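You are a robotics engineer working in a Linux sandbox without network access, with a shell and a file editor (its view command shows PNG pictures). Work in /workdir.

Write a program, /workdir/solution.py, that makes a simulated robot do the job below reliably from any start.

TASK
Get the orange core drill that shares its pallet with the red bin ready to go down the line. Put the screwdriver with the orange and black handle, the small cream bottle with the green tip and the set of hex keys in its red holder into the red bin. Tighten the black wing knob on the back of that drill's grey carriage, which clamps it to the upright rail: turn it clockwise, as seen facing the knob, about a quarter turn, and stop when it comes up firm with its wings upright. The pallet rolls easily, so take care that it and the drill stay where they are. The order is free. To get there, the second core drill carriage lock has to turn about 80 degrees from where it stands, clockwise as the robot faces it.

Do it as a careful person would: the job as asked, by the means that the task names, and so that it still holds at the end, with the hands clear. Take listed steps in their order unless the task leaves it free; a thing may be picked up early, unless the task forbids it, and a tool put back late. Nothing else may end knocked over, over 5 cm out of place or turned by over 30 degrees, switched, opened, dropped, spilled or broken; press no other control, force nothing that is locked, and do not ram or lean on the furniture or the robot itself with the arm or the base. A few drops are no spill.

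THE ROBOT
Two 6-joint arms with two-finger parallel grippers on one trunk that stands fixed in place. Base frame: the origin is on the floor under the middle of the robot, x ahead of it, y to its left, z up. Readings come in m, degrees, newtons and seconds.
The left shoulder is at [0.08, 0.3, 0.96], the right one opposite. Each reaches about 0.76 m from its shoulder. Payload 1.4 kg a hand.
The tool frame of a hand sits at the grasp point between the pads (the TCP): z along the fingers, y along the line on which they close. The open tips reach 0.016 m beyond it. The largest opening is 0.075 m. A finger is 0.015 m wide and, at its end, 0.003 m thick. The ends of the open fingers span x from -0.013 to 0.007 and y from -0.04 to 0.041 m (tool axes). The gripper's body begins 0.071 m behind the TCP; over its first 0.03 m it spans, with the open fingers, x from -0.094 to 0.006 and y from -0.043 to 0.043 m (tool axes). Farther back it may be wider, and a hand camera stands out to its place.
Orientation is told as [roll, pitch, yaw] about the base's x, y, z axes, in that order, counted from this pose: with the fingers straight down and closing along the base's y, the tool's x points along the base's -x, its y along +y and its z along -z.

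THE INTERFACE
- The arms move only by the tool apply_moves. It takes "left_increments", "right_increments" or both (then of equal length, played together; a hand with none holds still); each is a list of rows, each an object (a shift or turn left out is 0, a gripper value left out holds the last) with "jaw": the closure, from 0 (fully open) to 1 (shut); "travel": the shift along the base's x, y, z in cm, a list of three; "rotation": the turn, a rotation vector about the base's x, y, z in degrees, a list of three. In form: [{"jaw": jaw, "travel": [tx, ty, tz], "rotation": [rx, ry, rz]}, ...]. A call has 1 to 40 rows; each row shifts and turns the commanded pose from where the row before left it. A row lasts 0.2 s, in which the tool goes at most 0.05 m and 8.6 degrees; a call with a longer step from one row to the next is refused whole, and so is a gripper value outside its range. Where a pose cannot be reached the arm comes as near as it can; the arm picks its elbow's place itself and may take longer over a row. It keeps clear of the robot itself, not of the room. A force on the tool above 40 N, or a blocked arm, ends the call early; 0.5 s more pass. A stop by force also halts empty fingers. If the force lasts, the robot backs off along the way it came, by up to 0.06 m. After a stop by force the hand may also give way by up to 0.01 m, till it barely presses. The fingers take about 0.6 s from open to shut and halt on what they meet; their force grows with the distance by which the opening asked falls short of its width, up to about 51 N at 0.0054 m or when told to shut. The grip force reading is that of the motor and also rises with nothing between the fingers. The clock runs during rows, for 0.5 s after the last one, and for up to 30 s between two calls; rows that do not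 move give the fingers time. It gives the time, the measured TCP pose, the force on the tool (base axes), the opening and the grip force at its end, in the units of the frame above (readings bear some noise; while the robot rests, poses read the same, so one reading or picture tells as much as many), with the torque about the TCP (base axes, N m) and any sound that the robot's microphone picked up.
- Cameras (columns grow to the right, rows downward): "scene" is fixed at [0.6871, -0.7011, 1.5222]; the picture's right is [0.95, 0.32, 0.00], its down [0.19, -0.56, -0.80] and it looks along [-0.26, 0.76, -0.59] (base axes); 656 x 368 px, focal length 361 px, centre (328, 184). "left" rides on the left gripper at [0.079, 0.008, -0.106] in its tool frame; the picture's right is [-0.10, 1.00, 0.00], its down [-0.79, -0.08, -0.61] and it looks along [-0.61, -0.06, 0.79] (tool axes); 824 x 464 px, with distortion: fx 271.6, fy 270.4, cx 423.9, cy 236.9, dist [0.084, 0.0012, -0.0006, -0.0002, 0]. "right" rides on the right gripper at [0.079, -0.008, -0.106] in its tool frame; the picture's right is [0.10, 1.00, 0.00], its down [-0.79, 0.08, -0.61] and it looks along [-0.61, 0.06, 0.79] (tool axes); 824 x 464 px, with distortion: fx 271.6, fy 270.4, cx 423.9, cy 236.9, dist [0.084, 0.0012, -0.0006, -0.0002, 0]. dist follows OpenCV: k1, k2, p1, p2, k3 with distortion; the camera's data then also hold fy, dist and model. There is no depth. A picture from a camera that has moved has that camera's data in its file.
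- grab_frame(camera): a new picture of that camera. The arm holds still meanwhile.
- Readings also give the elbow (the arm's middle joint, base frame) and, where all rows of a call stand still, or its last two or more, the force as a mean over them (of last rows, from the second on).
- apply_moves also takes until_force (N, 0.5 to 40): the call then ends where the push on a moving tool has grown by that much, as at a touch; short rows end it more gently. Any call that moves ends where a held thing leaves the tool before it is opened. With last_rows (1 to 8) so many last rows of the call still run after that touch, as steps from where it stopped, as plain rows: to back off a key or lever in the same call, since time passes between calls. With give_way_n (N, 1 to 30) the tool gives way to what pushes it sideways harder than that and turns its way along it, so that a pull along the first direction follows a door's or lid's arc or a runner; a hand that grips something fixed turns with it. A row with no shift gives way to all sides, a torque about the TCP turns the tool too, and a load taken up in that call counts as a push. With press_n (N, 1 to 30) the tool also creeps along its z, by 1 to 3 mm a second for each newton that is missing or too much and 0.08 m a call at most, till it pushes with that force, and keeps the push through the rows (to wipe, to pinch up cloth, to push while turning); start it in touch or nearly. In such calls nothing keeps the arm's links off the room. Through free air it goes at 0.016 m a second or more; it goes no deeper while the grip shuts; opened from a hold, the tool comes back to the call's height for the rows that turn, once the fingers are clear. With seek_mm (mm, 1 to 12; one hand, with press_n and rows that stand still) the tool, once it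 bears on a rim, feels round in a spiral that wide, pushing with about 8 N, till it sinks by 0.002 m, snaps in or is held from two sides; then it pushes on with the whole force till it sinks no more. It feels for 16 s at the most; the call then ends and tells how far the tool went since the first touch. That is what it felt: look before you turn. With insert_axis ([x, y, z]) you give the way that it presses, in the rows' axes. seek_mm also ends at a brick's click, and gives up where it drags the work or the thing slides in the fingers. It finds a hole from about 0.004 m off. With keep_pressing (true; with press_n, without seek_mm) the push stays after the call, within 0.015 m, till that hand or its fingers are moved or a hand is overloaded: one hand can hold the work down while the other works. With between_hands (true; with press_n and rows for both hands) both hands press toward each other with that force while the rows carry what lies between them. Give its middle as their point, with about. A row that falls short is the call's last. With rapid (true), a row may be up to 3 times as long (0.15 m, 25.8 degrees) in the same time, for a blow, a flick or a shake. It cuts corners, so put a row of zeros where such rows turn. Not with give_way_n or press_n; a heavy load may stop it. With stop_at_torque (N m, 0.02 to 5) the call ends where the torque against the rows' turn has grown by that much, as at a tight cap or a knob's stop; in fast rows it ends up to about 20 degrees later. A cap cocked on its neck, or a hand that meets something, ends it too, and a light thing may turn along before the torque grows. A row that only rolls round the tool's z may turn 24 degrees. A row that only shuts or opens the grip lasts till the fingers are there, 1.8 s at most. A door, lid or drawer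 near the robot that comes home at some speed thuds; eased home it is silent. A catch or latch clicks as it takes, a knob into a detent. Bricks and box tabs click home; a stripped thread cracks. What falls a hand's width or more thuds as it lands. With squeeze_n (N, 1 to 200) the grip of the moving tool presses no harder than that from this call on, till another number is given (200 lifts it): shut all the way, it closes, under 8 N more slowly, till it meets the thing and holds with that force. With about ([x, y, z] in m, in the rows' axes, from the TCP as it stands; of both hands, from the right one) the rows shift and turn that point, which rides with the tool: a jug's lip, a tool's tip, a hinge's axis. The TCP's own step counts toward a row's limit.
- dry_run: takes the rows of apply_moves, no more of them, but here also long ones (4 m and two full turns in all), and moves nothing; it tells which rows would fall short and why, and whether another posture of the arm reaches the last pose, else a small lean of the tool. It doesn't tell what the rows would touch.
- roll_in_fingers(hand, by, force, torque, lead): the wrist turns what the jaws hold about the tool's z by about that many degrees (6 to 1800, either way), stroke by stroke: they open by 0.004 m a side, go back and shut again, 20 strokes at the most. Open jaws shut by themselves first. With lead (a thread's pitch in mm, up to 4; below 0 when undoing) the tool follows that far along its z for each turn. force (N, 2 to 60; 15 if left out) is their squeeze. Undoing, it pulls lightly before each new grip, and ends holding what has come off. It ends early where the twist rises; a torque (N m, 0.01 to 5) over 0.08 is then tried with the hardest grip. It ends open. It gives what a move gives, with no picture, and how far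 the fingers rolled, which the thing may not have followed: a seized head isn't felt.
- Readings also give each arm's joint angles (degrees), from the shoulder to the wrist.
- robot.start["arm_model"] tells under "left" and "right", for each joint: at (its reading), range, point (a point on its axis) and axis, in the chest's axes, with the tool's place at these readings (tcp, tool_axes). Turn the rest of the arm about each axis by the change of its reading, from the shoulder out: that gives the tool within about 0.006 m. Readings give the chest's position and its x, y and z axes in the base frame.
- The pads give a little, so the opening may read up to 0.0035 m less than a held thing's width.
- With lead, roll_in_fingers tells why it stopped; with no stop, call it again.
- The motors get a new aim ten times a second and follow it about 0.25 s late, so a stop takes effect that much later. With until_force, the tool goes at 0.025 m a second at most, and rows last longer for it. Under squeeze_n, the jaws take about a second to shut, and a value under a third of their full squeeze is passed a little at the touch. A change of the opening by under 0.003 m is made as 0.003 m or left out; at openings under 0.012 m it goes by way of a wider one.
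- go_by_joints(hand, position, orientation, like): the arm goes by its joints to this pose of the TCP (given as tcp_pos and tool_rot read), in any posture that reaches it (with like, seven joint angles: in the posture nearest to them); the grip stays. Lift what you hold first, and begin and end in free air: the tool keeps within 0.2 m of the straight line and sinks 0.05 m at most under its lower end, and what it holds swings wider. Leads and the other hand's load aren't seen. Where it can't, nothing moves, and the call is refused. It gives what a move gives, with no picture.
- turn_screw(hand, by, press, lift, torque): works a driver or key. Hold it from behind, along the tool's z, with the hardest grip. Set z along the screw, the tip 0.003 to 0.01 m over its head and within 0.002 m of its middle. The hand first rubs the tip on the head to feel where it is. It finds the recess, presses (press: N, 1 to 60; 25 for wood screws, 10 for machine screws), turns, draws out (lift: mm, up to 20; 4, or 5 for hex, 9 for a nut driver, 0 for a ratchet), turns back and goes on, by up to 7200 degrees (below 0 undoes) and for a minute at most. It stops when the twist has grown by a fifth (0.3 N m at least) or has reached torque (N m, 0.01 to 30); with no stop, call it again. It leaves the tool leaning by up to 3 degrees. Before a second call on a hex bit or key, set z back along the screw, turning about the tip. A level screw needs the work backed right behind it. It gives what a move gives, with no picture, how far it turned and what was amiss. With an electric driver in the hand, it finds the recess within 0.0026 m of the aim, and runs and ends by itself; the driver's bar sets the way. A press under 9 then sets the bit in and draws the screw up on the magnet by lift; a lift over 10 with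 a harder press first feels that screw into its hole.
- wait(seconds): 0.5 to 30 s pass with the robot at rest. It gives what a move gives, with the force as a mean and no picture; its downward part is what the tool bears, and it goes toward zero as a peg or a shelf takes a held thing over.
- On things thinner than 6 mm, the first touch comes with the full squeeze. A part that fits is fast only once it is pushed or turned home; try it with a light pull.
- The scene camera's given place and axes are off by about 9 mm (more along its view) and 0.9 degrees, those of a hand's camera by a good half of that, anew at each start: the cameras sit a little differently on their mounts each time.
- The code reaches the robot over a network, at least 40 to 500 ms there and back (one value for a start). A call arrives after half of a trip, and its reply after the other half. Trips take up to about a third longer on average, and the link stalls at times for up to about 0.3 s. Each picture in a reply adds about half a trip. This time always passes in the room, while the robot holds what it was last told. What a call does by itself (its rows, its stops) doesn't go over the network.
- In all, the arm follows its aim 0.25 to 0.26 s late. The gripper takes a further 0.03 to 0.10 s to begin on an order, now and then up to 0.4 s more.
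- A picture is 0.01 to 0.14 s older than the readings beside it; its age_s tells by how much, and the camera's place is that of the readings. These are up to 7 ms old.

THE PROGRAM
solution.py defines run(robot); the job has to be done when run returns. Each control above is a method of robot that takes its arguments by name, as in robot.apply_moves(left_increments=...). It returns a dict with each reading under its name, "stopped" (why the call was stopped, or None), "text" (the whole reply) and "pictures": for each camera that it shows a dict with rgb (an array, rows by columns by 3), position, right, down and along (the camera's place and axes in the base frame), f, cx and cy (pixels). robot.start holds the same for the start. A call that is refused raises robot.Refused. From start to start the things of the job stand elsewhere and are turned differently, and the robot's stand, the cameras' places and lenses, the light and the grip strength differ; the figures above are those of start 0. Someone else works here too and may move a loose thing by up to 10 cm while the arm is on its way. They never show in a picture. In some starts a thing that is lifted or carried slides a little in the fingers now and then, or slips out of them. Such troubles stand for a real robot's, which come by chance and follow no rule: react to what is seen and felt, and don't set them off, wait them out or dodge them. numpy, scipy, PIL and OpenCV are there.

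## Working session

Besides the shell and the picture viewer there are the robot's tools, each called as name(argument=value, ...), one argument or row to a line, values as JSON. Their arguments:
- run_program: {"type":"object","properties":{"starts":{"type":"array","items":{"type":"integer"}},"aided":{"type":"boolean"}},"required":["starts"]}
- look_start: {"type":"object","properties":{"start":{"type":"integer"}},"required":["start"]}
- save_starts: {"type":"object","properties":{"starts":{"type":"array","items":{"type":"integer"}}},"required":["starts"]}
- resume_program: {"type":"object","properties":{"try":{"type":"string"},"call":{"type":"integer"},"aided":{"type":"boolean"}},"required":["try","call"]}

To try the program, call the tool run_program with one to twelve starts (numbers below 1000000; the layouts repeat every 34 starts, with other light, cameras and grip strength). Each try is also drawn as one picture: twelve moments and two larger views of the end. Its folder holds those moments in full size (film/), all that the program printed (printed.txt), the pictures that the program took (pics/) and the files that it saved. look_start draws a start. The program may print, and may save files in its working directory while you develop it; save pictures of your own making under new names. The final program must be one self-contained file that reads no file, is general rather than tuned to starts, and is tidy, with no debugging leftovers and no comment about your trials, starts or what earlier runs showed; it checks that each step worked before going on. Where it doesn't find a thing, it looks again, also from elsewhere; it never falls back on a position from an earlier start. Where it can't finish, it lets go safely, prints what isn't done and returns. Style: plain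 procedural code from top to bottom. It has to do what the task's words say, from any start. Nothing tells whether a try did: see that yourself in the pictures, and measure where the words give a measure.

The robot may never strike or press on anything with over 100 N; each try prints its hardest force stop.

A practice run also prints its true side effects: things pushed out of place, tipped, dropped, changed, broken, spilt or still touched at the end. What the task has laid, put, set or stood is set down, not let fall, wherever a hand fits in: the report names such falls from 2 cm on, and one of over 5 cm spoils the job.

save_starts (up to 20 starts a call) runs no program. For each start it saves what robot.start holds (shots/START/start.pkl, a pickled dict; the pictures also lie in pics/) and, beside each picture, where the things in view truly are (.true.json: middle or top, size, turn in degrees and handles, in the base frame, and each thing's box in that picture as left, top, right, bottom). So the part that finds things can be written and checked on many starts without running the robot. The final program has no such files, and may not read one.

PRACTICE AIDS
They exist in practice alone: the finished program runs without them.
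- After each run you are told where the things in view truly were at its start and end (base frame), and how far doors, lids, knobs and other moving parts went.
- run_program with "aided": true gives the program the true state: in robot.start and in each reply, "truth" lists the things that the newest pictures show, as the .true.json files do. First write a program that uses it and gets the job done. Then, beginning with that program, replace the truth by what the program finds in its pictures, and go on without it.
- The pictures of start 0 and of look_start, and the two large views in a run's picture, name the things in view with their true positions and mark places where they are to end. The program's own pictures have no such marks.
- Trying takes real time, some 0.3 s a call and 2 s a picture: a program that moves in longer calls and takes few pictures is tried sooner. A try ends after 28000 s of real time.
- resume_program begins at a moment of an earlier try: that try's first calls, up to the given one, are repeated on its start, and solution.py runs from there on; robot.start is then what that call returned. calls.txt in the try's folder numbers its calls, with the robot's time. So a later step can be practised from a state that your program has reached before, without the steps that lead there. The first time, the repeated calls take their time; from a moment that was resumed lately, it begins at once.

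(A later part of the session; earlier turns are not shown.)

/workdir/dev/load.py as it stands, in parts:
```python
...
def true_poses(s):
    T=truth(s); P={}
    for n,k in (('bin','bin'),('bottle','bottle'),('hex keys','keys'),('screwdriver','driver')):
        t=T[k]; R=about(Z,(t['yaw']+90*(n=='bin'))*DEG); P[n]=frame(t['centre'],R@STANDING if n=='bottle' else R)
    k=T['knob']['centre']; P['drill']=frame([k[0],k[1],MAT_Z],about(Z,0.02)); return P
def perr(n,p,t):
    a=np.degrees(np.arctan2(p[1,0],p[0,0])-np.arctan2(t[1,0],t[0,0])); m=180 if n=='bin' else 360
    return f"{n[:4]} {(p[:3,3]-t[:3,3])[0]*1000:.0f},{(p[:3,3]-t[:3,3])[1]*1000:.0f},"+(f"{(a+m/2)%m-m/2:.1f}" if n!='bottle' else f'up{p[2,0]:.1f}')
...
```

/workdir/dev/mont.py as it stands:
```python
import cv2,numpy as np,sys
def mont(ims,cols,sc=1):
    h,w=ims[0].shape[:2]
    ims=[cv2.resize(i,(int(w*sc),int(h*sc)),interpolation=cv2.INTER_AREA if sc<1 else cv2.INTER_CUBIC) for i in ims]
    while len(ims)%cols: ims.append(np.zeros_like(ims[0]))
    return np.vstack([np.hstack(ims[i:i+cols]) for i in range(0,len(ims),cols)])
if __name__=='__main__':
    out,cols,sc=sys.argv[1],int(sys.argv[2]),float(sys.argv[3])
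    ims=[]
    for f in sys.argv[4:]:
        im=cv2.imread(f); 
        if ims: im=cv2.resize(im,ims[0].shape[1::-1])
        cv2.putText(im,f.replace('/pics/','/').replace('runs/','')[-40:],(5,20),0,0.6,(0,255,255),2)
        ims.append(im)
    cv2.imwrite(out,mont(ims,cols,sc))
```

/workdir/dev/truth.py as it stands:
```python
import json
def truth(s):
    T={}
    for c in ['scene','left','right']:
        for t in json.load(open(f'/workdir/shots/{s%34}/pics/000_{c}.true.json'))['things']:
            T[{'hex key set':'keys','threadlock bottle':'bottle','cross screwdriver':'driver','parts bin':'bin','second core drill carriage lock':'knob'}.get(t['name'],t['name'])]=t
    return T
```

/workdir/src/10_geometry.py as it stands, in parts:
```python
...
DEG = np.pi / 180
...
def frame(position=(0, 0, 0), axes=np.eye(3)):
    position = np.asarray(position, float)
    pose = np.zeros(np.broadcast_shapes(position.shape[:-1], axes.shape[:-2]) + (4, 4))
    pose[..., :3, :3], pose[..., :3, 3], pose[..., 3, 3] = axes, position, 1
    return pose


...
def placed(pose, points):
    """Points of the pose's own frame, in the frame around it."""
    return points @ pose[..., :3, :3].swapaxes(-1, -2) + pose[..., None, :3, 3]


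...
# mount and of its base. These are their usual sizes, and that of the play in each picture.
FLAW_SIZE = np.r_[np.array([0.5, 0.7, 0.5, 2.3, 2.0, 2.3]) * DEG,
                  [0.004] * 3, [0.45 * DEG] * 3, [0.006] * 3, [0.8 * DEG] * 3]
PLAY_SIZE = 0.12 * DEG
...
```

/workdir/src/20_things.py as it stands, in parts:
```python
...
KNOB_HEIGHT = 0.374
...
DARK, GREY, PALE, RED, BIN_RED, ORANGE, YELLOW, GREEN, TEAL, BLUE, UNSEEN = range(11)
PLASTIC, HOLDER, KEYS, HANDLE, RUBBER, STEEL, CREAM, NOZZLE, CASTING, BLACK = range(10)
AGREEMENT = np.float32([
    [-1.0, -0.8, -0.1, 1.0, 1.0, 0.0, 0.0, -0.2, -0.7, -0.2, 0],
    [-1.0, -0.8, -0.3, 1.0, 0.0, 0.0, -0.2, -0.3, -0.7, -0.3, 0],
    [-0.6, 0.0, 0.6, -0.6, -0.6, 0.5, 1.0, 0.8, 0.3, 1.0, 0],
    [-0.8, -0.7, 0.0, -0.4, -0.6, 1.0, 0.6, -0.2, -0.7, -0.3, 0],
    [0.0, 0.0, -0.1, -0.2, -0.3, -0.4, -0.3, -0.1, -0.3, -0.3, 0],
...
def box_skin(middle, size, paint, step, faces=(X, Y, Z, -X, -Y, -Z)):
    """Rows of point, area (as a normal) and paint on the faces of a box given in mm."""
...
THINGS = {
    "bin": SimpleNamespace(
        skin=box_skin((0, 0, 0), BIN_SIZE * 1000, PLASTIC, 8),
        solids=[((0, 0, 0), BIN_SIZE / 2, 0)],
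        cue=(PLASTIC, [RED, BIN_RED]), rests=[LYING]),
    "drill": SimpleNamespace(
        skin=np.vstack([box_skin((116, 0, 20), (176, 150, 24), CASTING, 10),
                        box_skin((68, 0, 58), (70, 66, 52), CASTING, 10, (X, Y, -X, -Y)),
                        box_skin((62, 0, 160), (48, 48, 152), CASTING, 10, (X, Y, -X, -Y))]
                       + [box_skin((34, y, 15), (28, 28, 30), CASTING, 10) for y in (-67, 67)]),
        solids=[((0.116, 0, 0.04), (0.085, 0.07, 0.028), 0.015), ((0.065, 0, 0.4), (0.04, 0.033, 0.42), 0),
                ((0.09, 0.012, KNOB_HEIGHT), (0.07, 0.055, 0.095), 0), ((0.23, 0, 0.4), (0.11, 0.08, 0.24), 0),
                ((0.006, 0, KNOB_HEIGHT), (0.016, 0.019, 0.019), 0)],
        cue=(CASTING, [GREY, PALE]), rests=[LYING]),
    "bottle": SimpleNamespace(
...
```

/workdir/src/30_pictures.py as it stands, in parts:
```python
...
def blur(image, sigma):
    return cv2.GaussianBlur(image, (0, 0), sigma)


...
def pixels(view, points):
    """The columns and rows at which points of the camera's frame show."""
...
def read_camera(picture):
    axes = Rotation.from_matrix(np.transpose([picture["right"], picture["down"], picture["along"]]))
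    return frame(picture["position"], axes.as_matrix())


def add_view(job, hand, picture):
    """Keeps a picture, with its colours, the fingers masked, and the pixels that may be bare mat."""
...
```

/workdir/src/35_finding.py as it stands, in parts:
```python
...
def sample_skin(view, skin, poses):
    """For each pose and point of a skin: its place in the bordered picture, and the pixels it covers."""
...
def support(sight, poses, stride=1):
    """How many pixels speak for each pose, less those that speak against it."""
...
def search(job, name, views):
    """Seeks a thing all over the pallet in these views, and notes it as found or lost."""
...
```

View /workdir/out/m.png

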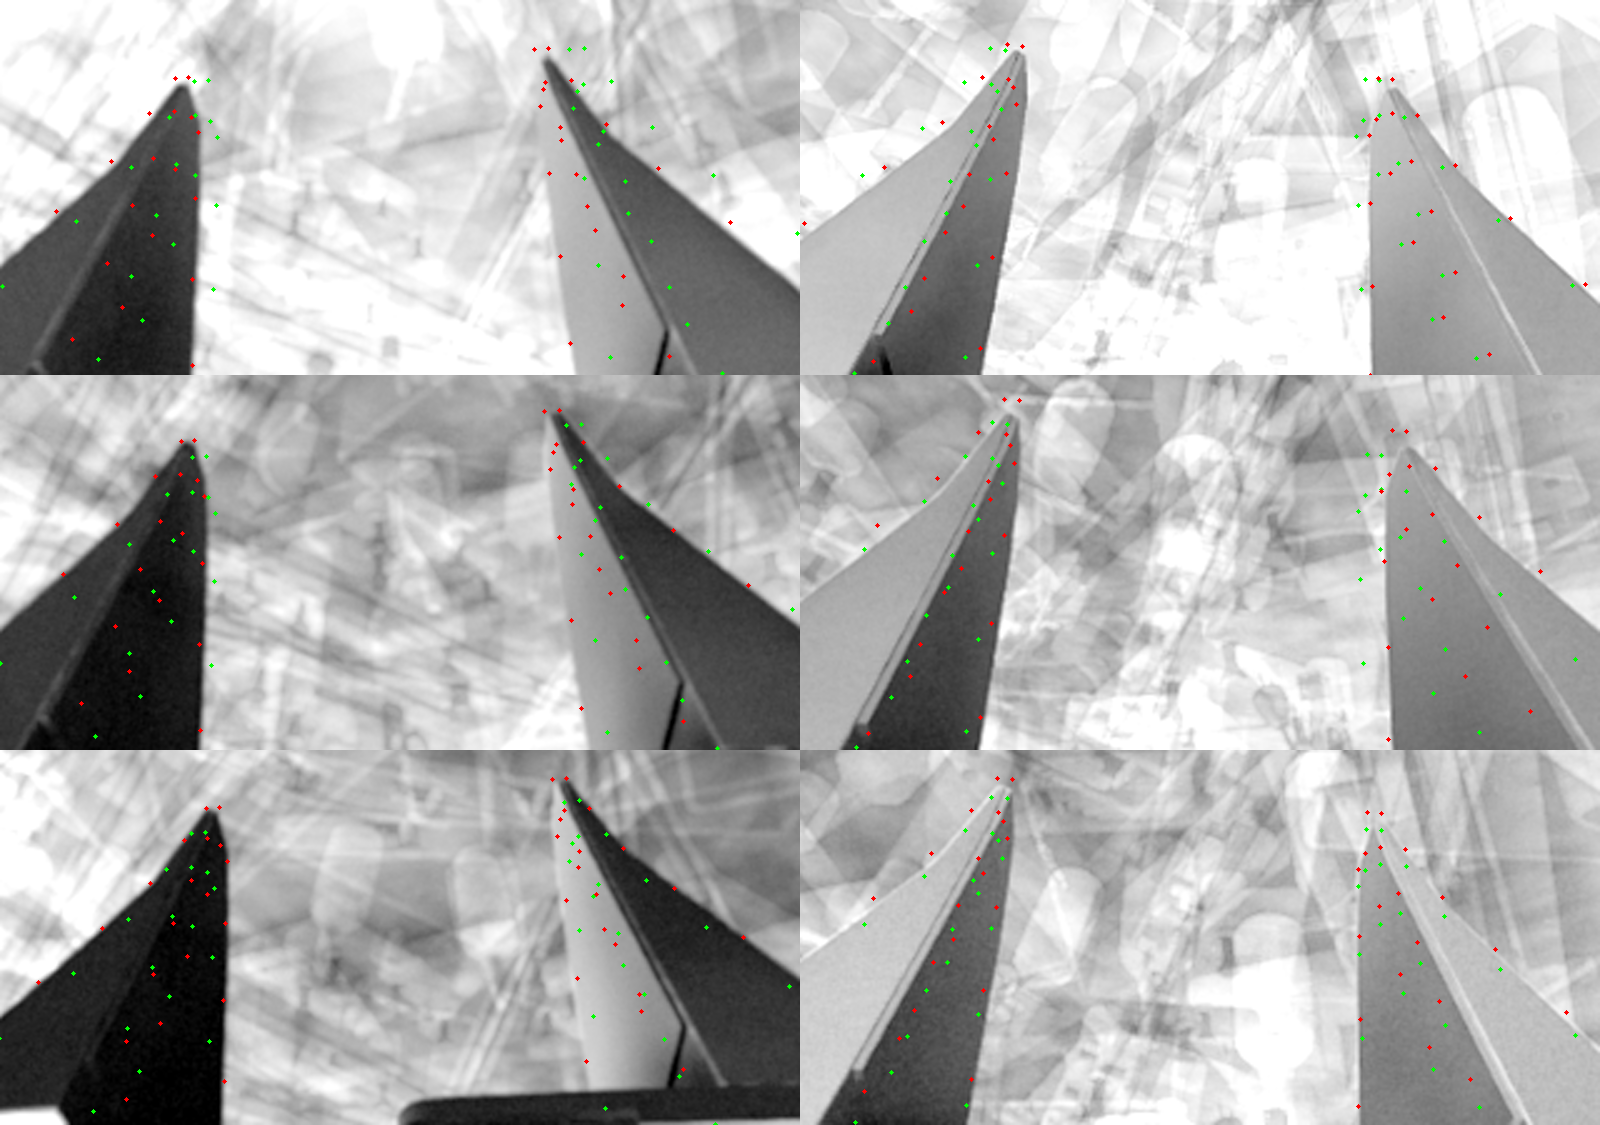

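View /workdir/out/m2.png

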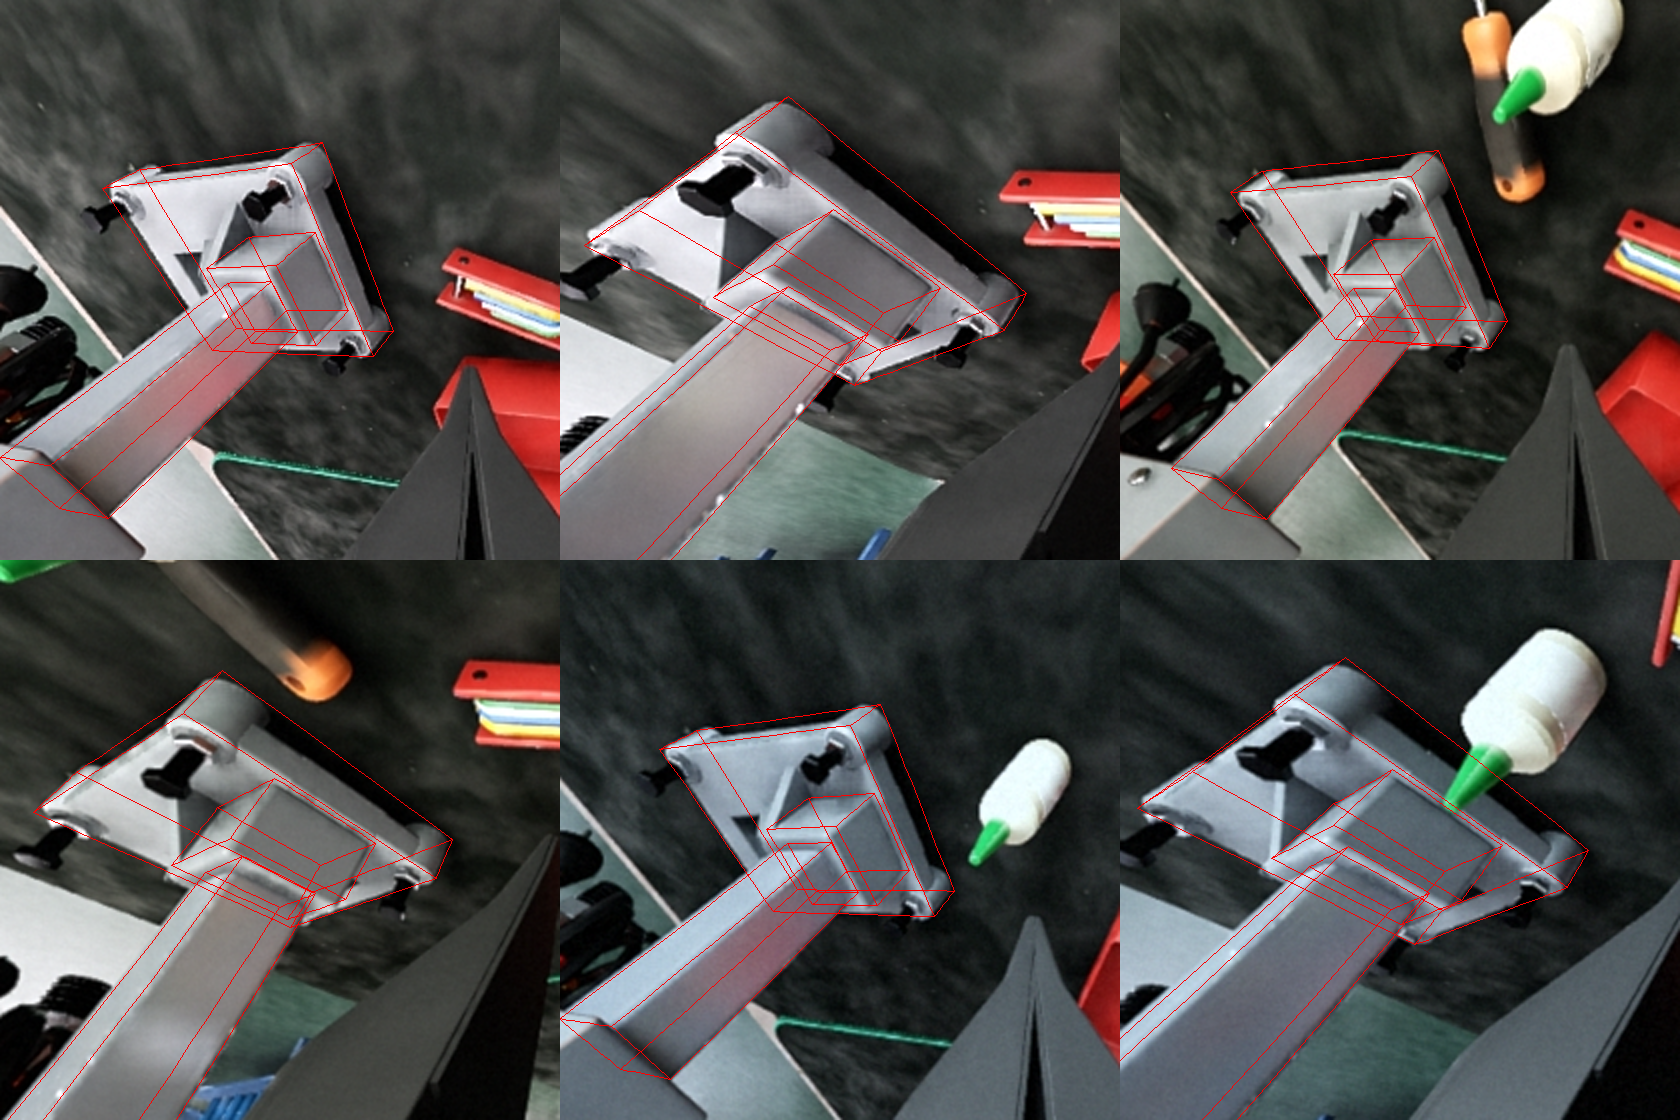

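```bash
cd /workdir && python - <<'E'
p='/workdir/src/20_things.py'; s=open(p).read()
a=s.index('    "drill": SimpleNamespace('); b=s.index('        cue=(CASTING')
s=s[:a]+'''    "drill": SimpleNamespace(
        skin=np.vstack([box_skin((118, 0, 23), (190, 156, 28), CASTING, 8),
                        box_skin((58, 0, 63), (62, 62, 52), CASTING, 8, (X, Y, -X, -Y)),
                        box_skin((58, 0, 125), (42, 42, 72), CASTING, 8, (X, Y, -X, -Y))]),
        solids=[((0.118, 0, 0.01), (0.085, 0.068, 0.017), 0.014), ((0.058, 0, 0.4), (0.032, 0.032, 0.42), 0),
                ((0.09, 0.012, KNOB_HEIGHT), (0.07, 0.055, 0.095), 0), ((0.23, 0, 0.4), (0.11, 0.08, 0.24), 0),
                ((0.006, 0, KNOB_HEIGHT), (0.016, 0.019, 0.019), 0)]
        + [((x, y, 0.04), (0, 0, 0.025), 0.013) for x in (0.034, 0.202) for y in (-0.066, 0.066)],
'''+s[b:]
open(p,'w').write(s)
p='/workdir/src/10_geometry.py'; s=open(p).read()
s=s.replace("[0.004] * 3, [0.45 * DEG] * 3","[0.005] * 3, [0.5 * DEG] * 3").replace("np.array([0.5, 0.7, 0.5, 2.3, 2.0, 2.3])","np.array([0.5, 0.8, 0.5, 2.3, 2.0, 2.3])")
open(p,'w').write(s)
E
cat > dev/v5.py <<'E'
exec(open('/workdir/dev/load.py').read())
_c=convincing
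def convincing(name,sights,pose):
    paint, colours = THINGS[name].cue
    told, asked = 0, 0
    for sight in sights:
        place, covered = sample_skin(sight.view, sight.skin[sight.skin[:, 6] == paint], pose)
        told += covered @ np.maximum(AGREEMENT[paint][sight.colours[place]], 0)
        asked += covered @ (sight.colours[place] != UNSEEN)
    area = sum(sight.area for sight in sights)
    print('   ',perr(name,pose,T[name]),f'area {area:.0f} told {told/max(asked,1e-6):.2f} sup {sum(support(sight, pose) for sight in sights)/max(area,1):.2f}',end=';')
    return _c(name,sights,pose)
for s in (2,10,12):
    job,rgbs=pickle.load(open(f'out/job{s}.pkl','rb')); T=true_poses(s); job.pose={}; job.lost=set()
    for n in THINGS:
        search(job,n,job.views[::2]); print()
E
OMP_NUM_THREADS=1 python dev/v5.py
```

```text
    bin -6,-2,0.7 area 191002 told 0.93 sup 0.91;    bin -6,-2,0.5 area 190626 told 0.94 sup 0.91;    bin -6,-2,0.8 area 190993 told 0.94 sup 0.91;    bin -6,-2,0.6 area 190753 told 0.93 sup 0.91;
    dril 6,-1,-0.1 area 73471 told 0.64 sup 0.45;    dril 6,-1,-0.9 area 73475 told 0.64 sup 0.45;    dril 6,-1,-0.5 area 73606 told 0.64 sup 0.45;    dril 9,3,-2.2 area 72520 told 0.64 sup 0.45;
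    bott -6,-2,up1.0 area 30062 told 0.76 sup 0.83;    bott 33,-23,up0.0 area 29249 told 0.13 sup 0.24;    bott 37,13,up0.0 area 27623 told 0.00 sup 0.27;    bott 35,18,up0.0 area 27594 told 0.04 sup 0.26;
    hex  -9,-2,-0.4 area 17723 told 0.59 sup 0.67;    hex  -18,2,179.9 area 17508 told 0.57 sup 0.59;    hex  -9,-2,-0.3 area 17695 told 0.59 sup 0.67;    hex  -15,0,179.9 area 17618 told 0.54 sup 0.59;
    scre -8,-4,0.6 area 5667 told 0.53 sup 0.25;    scre 37,-93,178.4 area 3983 told 0.47 sup 0.24;    scre 189,-201,45.8 area 1158 told 0.28 sup 0.09;    scre 193,-192,61.1 area 1241 told 0.18 sup 0.08;
    bin 3,4,0.5 area 156698 told 0.98 sup 0.98;    bin 4,3,0.0 area 156586 told 0.98 sup 0.98;    bin 3,4,0.2 area 156814 told 0.98 sup 0.98;    bin 4,3,0.3 area 156416 told 0.98 sup 0.98;
    dril 21,12,-1.9 area 74395 told 0.55 sup 0.32;    dril 22,12,-2.0 area 74071 told 0.55 sup 0.32;    dril 21,12,-1.0 area 74316 told 0.55 sup 0.32;    dril 22,13,-1.9 area 73931 told 0.55 sup 0.33;
    bott 4,5,up1.0 area 19639 told 0.86 sup 0.72;    bott 50,11,up0.0 area 17043 told 0.00 sup 0.19;    bott 51,1,up0.0 area 16394 told 0.11 sup 0.28;    bott 4,5,up1.0 area 19532 told 0.86 sup 0.72;
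    hex  3,5,-0.5 area 25599 told 0.57 sup 0.70;    hex  5,4,179.0 area 26305 told 0.48 sup 0.61;    hex  5,4,178.9 area 26322 told 0.48 sup 0.61;    hex  3,5,-0.5 area 25598 told 0.57 sup 0.70;
    scre 11,107,173.7 area 7091 told 0.88 sup 0.40;    scre 1,6,-2.7 area 5394 told 0.96 sup 0.76;    scre -12,17,-86.9 area 3523 told 0.62 sup 0.19;    scre 99,92,89.0 area 5473 told 0.62 sup 0.34;
    bin -12,-1,-1.2 area 209066 told 0.97 sup 0.93;    bin -12,-1,-1.0 area 209396 told 0.97 sup 0.93;    bin -12,-1,-1.4 area 209149 told 0.97 sup 0.93;    bin -12,-1,-0.8 area 209021 told 0.97 sup 0.93;
    dril 0,-1,0.4 area 70927 told 0.59 sup 0.38;    dril 4,1,-1.1 area 69773 told 0.59 sup 0.38;    dril 1,-1,0.3 area 70883 told 0.59 sup 0.38;    dril 3,2,-1.7 area 70113 told 0.59 sup 0.38;
    bott -14,-1,up1.0 area 21367 told 0.82 sup 0.61;    bott 33,6,up0.0 area 18555 told 0.09 sup 0.02;    bott 34,6,up0.0 area 18545 told 0.09 sup 0.02;    bott 267,-23,up0.0 area 18 told 0.00 sup -0.91;
    hex  -14,-2,-0.1 area 33029 told 0.64 sup 0.57;    hex  -20,-5,179.3 area 32401 told 0.59 sup 0.49;    hex  -21,-6,179.4 area 32527 told 0.60 sup 0.49;    hex  -15,-2,-0.2 area 33022 told 0.64 sup 0.57;
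    scre -16,-2,0.2 area 4102 told 0.77 sup 0.42;    scre -116,-23,-179.6 area 4640 told 0.75 sup 0.27;    scre -112,-13,136.2 area 4341 told 0.64 sup 0.10;    scre -27,-65,-41.8 area 3089 told 0.57 sup 0.21;
```

```bash
cd /workdir && cat > dev/v6.py <<'E'
exec(open('/workdir/dev/load.py').read())
import json
def read_tool(r,h): return frame(r[h+'_tcp_pos'],Rotation.from_euler('xyz',r[h+'_tool_rot'],degrees=True).as_matrix()@np.diag([-1,1,-1.]))
crops=[]
for s in range(40):
    st=pickle.load(open(f'shots/{s}/start.pkl','rb'))
    job=SimpleNamespace(views=[],fit={h:np.zeros(18) for h in HANDS},flaws={h:NO_FLAWS for h in HANDS},mount={h:inv(read_tool(st,h))@read_camera(st['pictures'][h]) for h in HANDS},opening={h:.075 for h in HANDS})
    o=f'{s:2d}'
    for h in HANDS:
        v=add_view(job,h,st['pictures'][h]); rgb=blur(np.float32(st['pictures'][h]['rgb']),.6)
        c,r=np.int32(pixels(v,placed(inv(v.camera),MAT_GRID[50:250:2,::2].reshape(-1,3)))); ok=(c>0)&(c<824)&(r>0)&(r<464); c,r=c[ok],r[ok]; ok=v.bare[r,c]; m=np.median(rgb[r[ok],c[ok]],0)
        o+=f' | {h[0]} mat {m.mean():.0f} {m[0]/m[1]:.2f} {m[2]/m[1]:.2f}'
        B={t['name']:t['box'] for t in json.load(open(f'shots/{s}/pics/000_{h}.true.json'))['things']}
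        n='parts bin' if h=='left' else 'cross screwdriver'
        l,t,rr,b=B[n]; l=max(l-3,0); t=max(t-3,0); crop=rgb[t:b+3,l:rr+3]
        if h=='right' and crop.size: crops.append(cv2.resize(np.uint8(crop[...,::-1]),(160,160)))
        for cc in (crop,crop*m.mean()/m):
            H,S,V=cv2.split(cv2.cvtColor(np.float32(cc)/255,cv2.COLOR_RGB2HSV)); H=(H+180)%360-180; k=(S>.33)&(V>.25)&(H>-30)&(H<50)
            if k.sum()>30: o+=' H %3.0f %3.0f %3.0f S %.2f'%(*np.percentile(H[k],[8,50,92]),np.median(S[k]))
    print(o)
cv2.imwrite('out/m.png',mont(crops,10))
E
OMP_NUM_THREADS=1 python dev/v6.py
```

```text
Traceback (most recent call last):
  File "/workdir/dev/v6.py", line 13, in <module>
    B={t['name']:t['box'] for t in json.load(open(f'shots/{s}/pics/000_{h}.true.json'))['things']}
                 ~^^^^^^^
KeyError: 'box'
```

View /workdir/out/m.png

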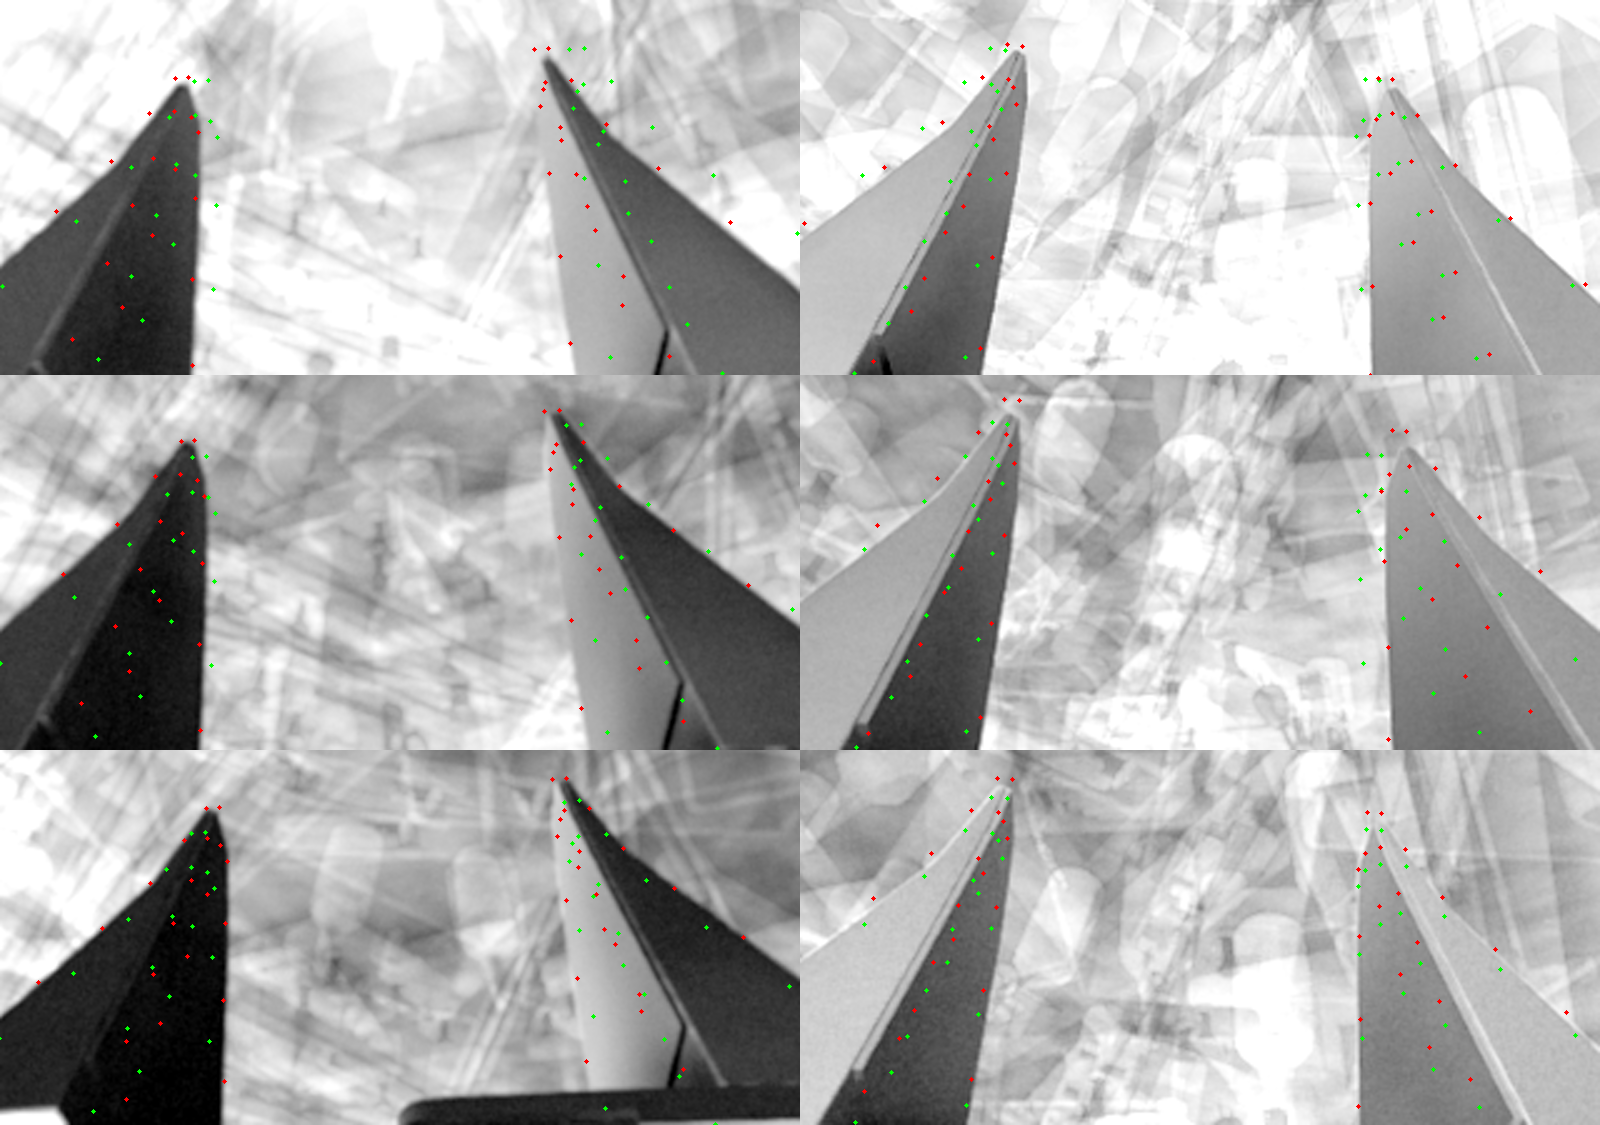

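```bash
cd /workdir && sed -i "s/t\['box'\] for/t.get('box',[0,0,0,0]) for/" dev/v6.py && OMP_NUM_THREADS=1 python dev/v6.py
```

```text
 0 | l mat 46 0.92 0.89 H   1   2   3 S 0.81 H  -1   0   2 S 0.81 | r mat 47 0.97 0.84 H  22  30  41 S 0.48 H  14  21  29 S 0.49
 1 | l mat 62 0.96 0.87 H   1   3   5 S 0.89 H  -0   1   2 S 0.88 | r mat 50 0.96 0.84 H   3  26  36 S 0.65 H   0  19  28 S 0.62
 2 | l mat 66 0.99 0.95 H   1   2   4 S 0.86 H  -0   1   2 S 0.85 | r mat 58 0.96 0.94 H  19  25  34 S 0.52 H  16  21  28 S 0.54
 3 | l mat 55 0.94 0.93 H   0   1   3 S 0.94 H  -0   1   2 S 0.94 | r mat 44 0.90 0.88 H  19  29  36 S 0.56 H  15  20  23 S 0.56
 4 | l mat 61 0.83 1.02 H  -1   1   2 S 0.85 H  -0   1   2 S 0.88 | r mat 36 0.94 0.84 H  19  25  31 S 0.66 H  15  19  23 S 0.64
 5 | l mat 64 0.99 0.92 H   0   2   5 S 0.88 H  -0   1   2 S 0.88 | r mat 36 0.95 0.91 H  18  24  32 S 0.51 H  14  20  25 S 0.50
 6 | l mat 41 1.00 0.83 H   2   3   5 S 0.88 H  -1   1   2 S 0.86 | r mat 40 1.00 0.82 H  20  29  38 S 0.48 H  14  22  28 S 0.51
 7 | l mat 51 0.90 0.92 H   1   2   3 S 0.88 H  -0   1   2 S 0.88 | r mat 44 0.85 0.92 H  22  29  41 S 0.52 H  13  20  25 S 0.46
 8 | l mat 30 0.93 0.82 H   0   2   6 S 0.93 H  -3   0   2 S 0.93 | r mat 42 0.99 0.82 H  20  27  40 S 0.57 H  15  21  31 S 0.53
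 9 | l mat 44 0.93 0.93 H   1   2   3 S 0.82 H  -0   1   2 S 0.82 | r mat 35 0.96 0.90 H  20  25  30 S 0.59 H  15  21  24 S 0.57
10 | l mat 46 0.97 0.83 H   1   2   4 S 0.93 H  -0   1   2 S 0.92 | r mat 38 0.92 0.84 H  24  29  37 S 0.54 H  17  20  24 S 0.51
11 | l mat 41 0.90 0.94 H   1   2   3 S 0.86 H  -0   1   2 S 0.86 | r mat 32 0.82 0.96 H  21  28  33 S 0.44 H  13  17  21 S 0.52
12 | l mat 46 0.93 0.95 H   0   1   2 S 0.90 H  -0   1   1 S 0.91 | r mat 34 0.82 0.99 H  19  28  39 S 0.57 H  14  21  26 S 0.58
13 | l mat 39 0.98 0.86 H   1   2   4 S 0.89 H  -2   0   2 S 0.88 | r mat 38 0.99 0.83 H  20  27  41 S 0.57 H  14  22  33 S 0.51
14 | l mat 63 0.85 1.03 H  -0   1   2 S 0.78 H   0   1   2 S 0.82 | r mat 64 0.87 1.01 H  18  29  46 S 0.47 H  14  28  39 S 0.46
15 | l mat 50 0.92 0.99 H   0   1   2 S 0.86 H  -0   1   2 S 0.87 | r mat 54 0.90 0.99 H  19  25  38 S 0.59 H  16  21  31 S 0.56
16 | l mat 47 0.94 0.87 H   1   3   5 S 0.86 H  -1   1   2 S 0.84 | r mat 35 0.89 0.86 H  23  31  39 S 0.55 H  15  21  24 S 0.55
17 | l mat 62 0.93 0.95 H   1   2   3 S 0.82 H  -1   1   2 S 0.82 | r mat 66 0.93 0.93 H  22  31  45 S 0.53 H  17  26  36 S 0.53
18 | l mat 47 0.95 0.88 H   2   3   4 S 0.84 H  -0   1   2 S 0.83 | r mat 44 0.89 0.90 H  23  31  38 S 0.53 H  16  23  26 S 0.53
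19 | l mat 58 1.01 0.92 H   0   2   4 S 0.92 H  -1   1   3 S 0.91 | r mat 41 0.96 0.90 H  19  26  36 S 0.54 H  16  21  29 S 0.53
20 | l mat 67 0.94 1.04 H  -1   0   1 S 0.84 H  -0   1   1 S 0.86 | r mat 54 0.92 1.02 H  19  28  39 S 0.49 H  16  26  36 S 0.49
21 | l mat 68 0.94 0.90 H   1   3   4 S 0.89 H  -1   1   2 S 0.89 | r mat 42 0.93 0.84 H  21  30  38 S 0.61 H  17  22  26 S 0.59
22 | l mat 43 0.95 0.89 H   1   2   3 S 0.84 H  -1   0   2 S 0.83 | r mat 38 0.97 0.80 H  23  31  39 S 0.50 H  13  21  28 S 0.45
23 | l mat 44 0.95 0.93 H   1   2   3 S 0.88 H  -1   1   2 S 0.88 | r mat 42 0.97 0.90 H  20  28  38 S 0.54 H  15  24  32 S 0.51
24 | l mat 42 0.99 0.89 H   0   2   4 S 0.86 H  -0   1   2 S 0.84 | r mat 40 0.97 0.87 H  20  27  40 S 0.53 H  15  21  29 S 0.54
25 | l mat 90 0.98 1.01 H  -0   1   2 S 0.79 H   0   1   2 S 0.79 | r mat 64 0.89 1.00 H  18  23  38 S 0.59 H  15  20  30 S 0.55
26 | l mat 36 0.94 0.86 H   1   3   4 S 0.86 H  -1   1   2 S 0.85 | r mat 36 0.85 0.88 H  22  29  37 S 0.60 H  15  20  23 S 0.62
27 | l mat 37 0.94 0.92 H   1   2   3 S 0.82 H  -0   0   2 S 0.82 | r mat 34 0.94 0.88 H  19  26  32 S 0.59 H  14  20  24 S 0.57
28 | l mat 44 0.93 0.99 H   0   1   2 S 0.85 H  -0   1   2 S 0.86 | r mat 44 0.91 0.96 H  17  25  37 S 0.56 H  14  20  29 S 0.58
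29 | l mat 45 0.87 1.04 H  -1   0   1 S 0.76 H  -0   1   2 S 0.80 | r mat 50 0.82 1.04 H  21  29  42 S 0.48 H  14  22  29 S 0.51
30 | l mat 38 0.94 0.87 H   1   2   3 S 0.91 H  -1   1   2 S 0.90 | r mat 40 0.90 0.88 H  19  27  41 S 0.54 H  13  20  28 S 0.53
31 | l mat 40 0.89 0.97 H   0   1   2 S 0.81 H  -1   1   2 S 0.83 | r mat 35 0.93 0.90 H  21  28  32 S 0.58 H  15  22  25 S 0.57
32 | l mat 34 0.87 1.00 H  -0   1   1 S 0.87 H  -0   1   1 S 0.89 | r mat 36 0.85 1.00 H  23  32  37 S 0.40 H  15  21  25 S 0.48
33 | l mat 39 0.93 0.92 H   1   2   4 S 0.84 H  -1   1   2 S 0.84 | r mat 46 0.86 0.94 H  22  31  47 S 0.46 H  14  23  32 S 0.48
34 | l mat 43 0.94 0.94 H   1   1   2 S 0.83 H  -0   0   1 S 0.83 | r mat 37 0.93 0.93 H  20  27  36 S 0.48 H  15  22  26 S 0.48
35 | l mat 71 0.98 1.01 H  -1   1   2 S 0.87 H  -0   1   2 S 0.87 | r mat 43 0.93 0.96 H   1  22  33 S 0.63 H   0  19  27 S 0.64
36 | l mat 51 0.98 0.86 H   1   3   9 S 0.81 H  -2   1   2 S 0.79 | r mat 51 0.99 0.86 H  23  30  37 S 0.45 H  15  24  30 S 0.47
37 | l mat 42 0.96 0.91 H   1   2   3 S 0.89 H  -0   1   2 S 0.89 | r mat 33 1.04 0.84 H  19  25  32 S 0.61 H  16  22  28 S 0.54
38 | l mat 44 1.05 0.80 H   1   3   5 S 0.87 H  -1   1   2 S 0.83 | r mat 38 1.04 0.80 H  20  26  35 S 0.64 H  16  22  29 S 0.58
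39 | l mat 61 1.01 0.91 H   1   2   4 S 0.88 H  -0   1   2 S 0.87 | r mat 43 1.04 0.85 H  17  25  37 S 0.51 H  14  20  29 S 0.55
```

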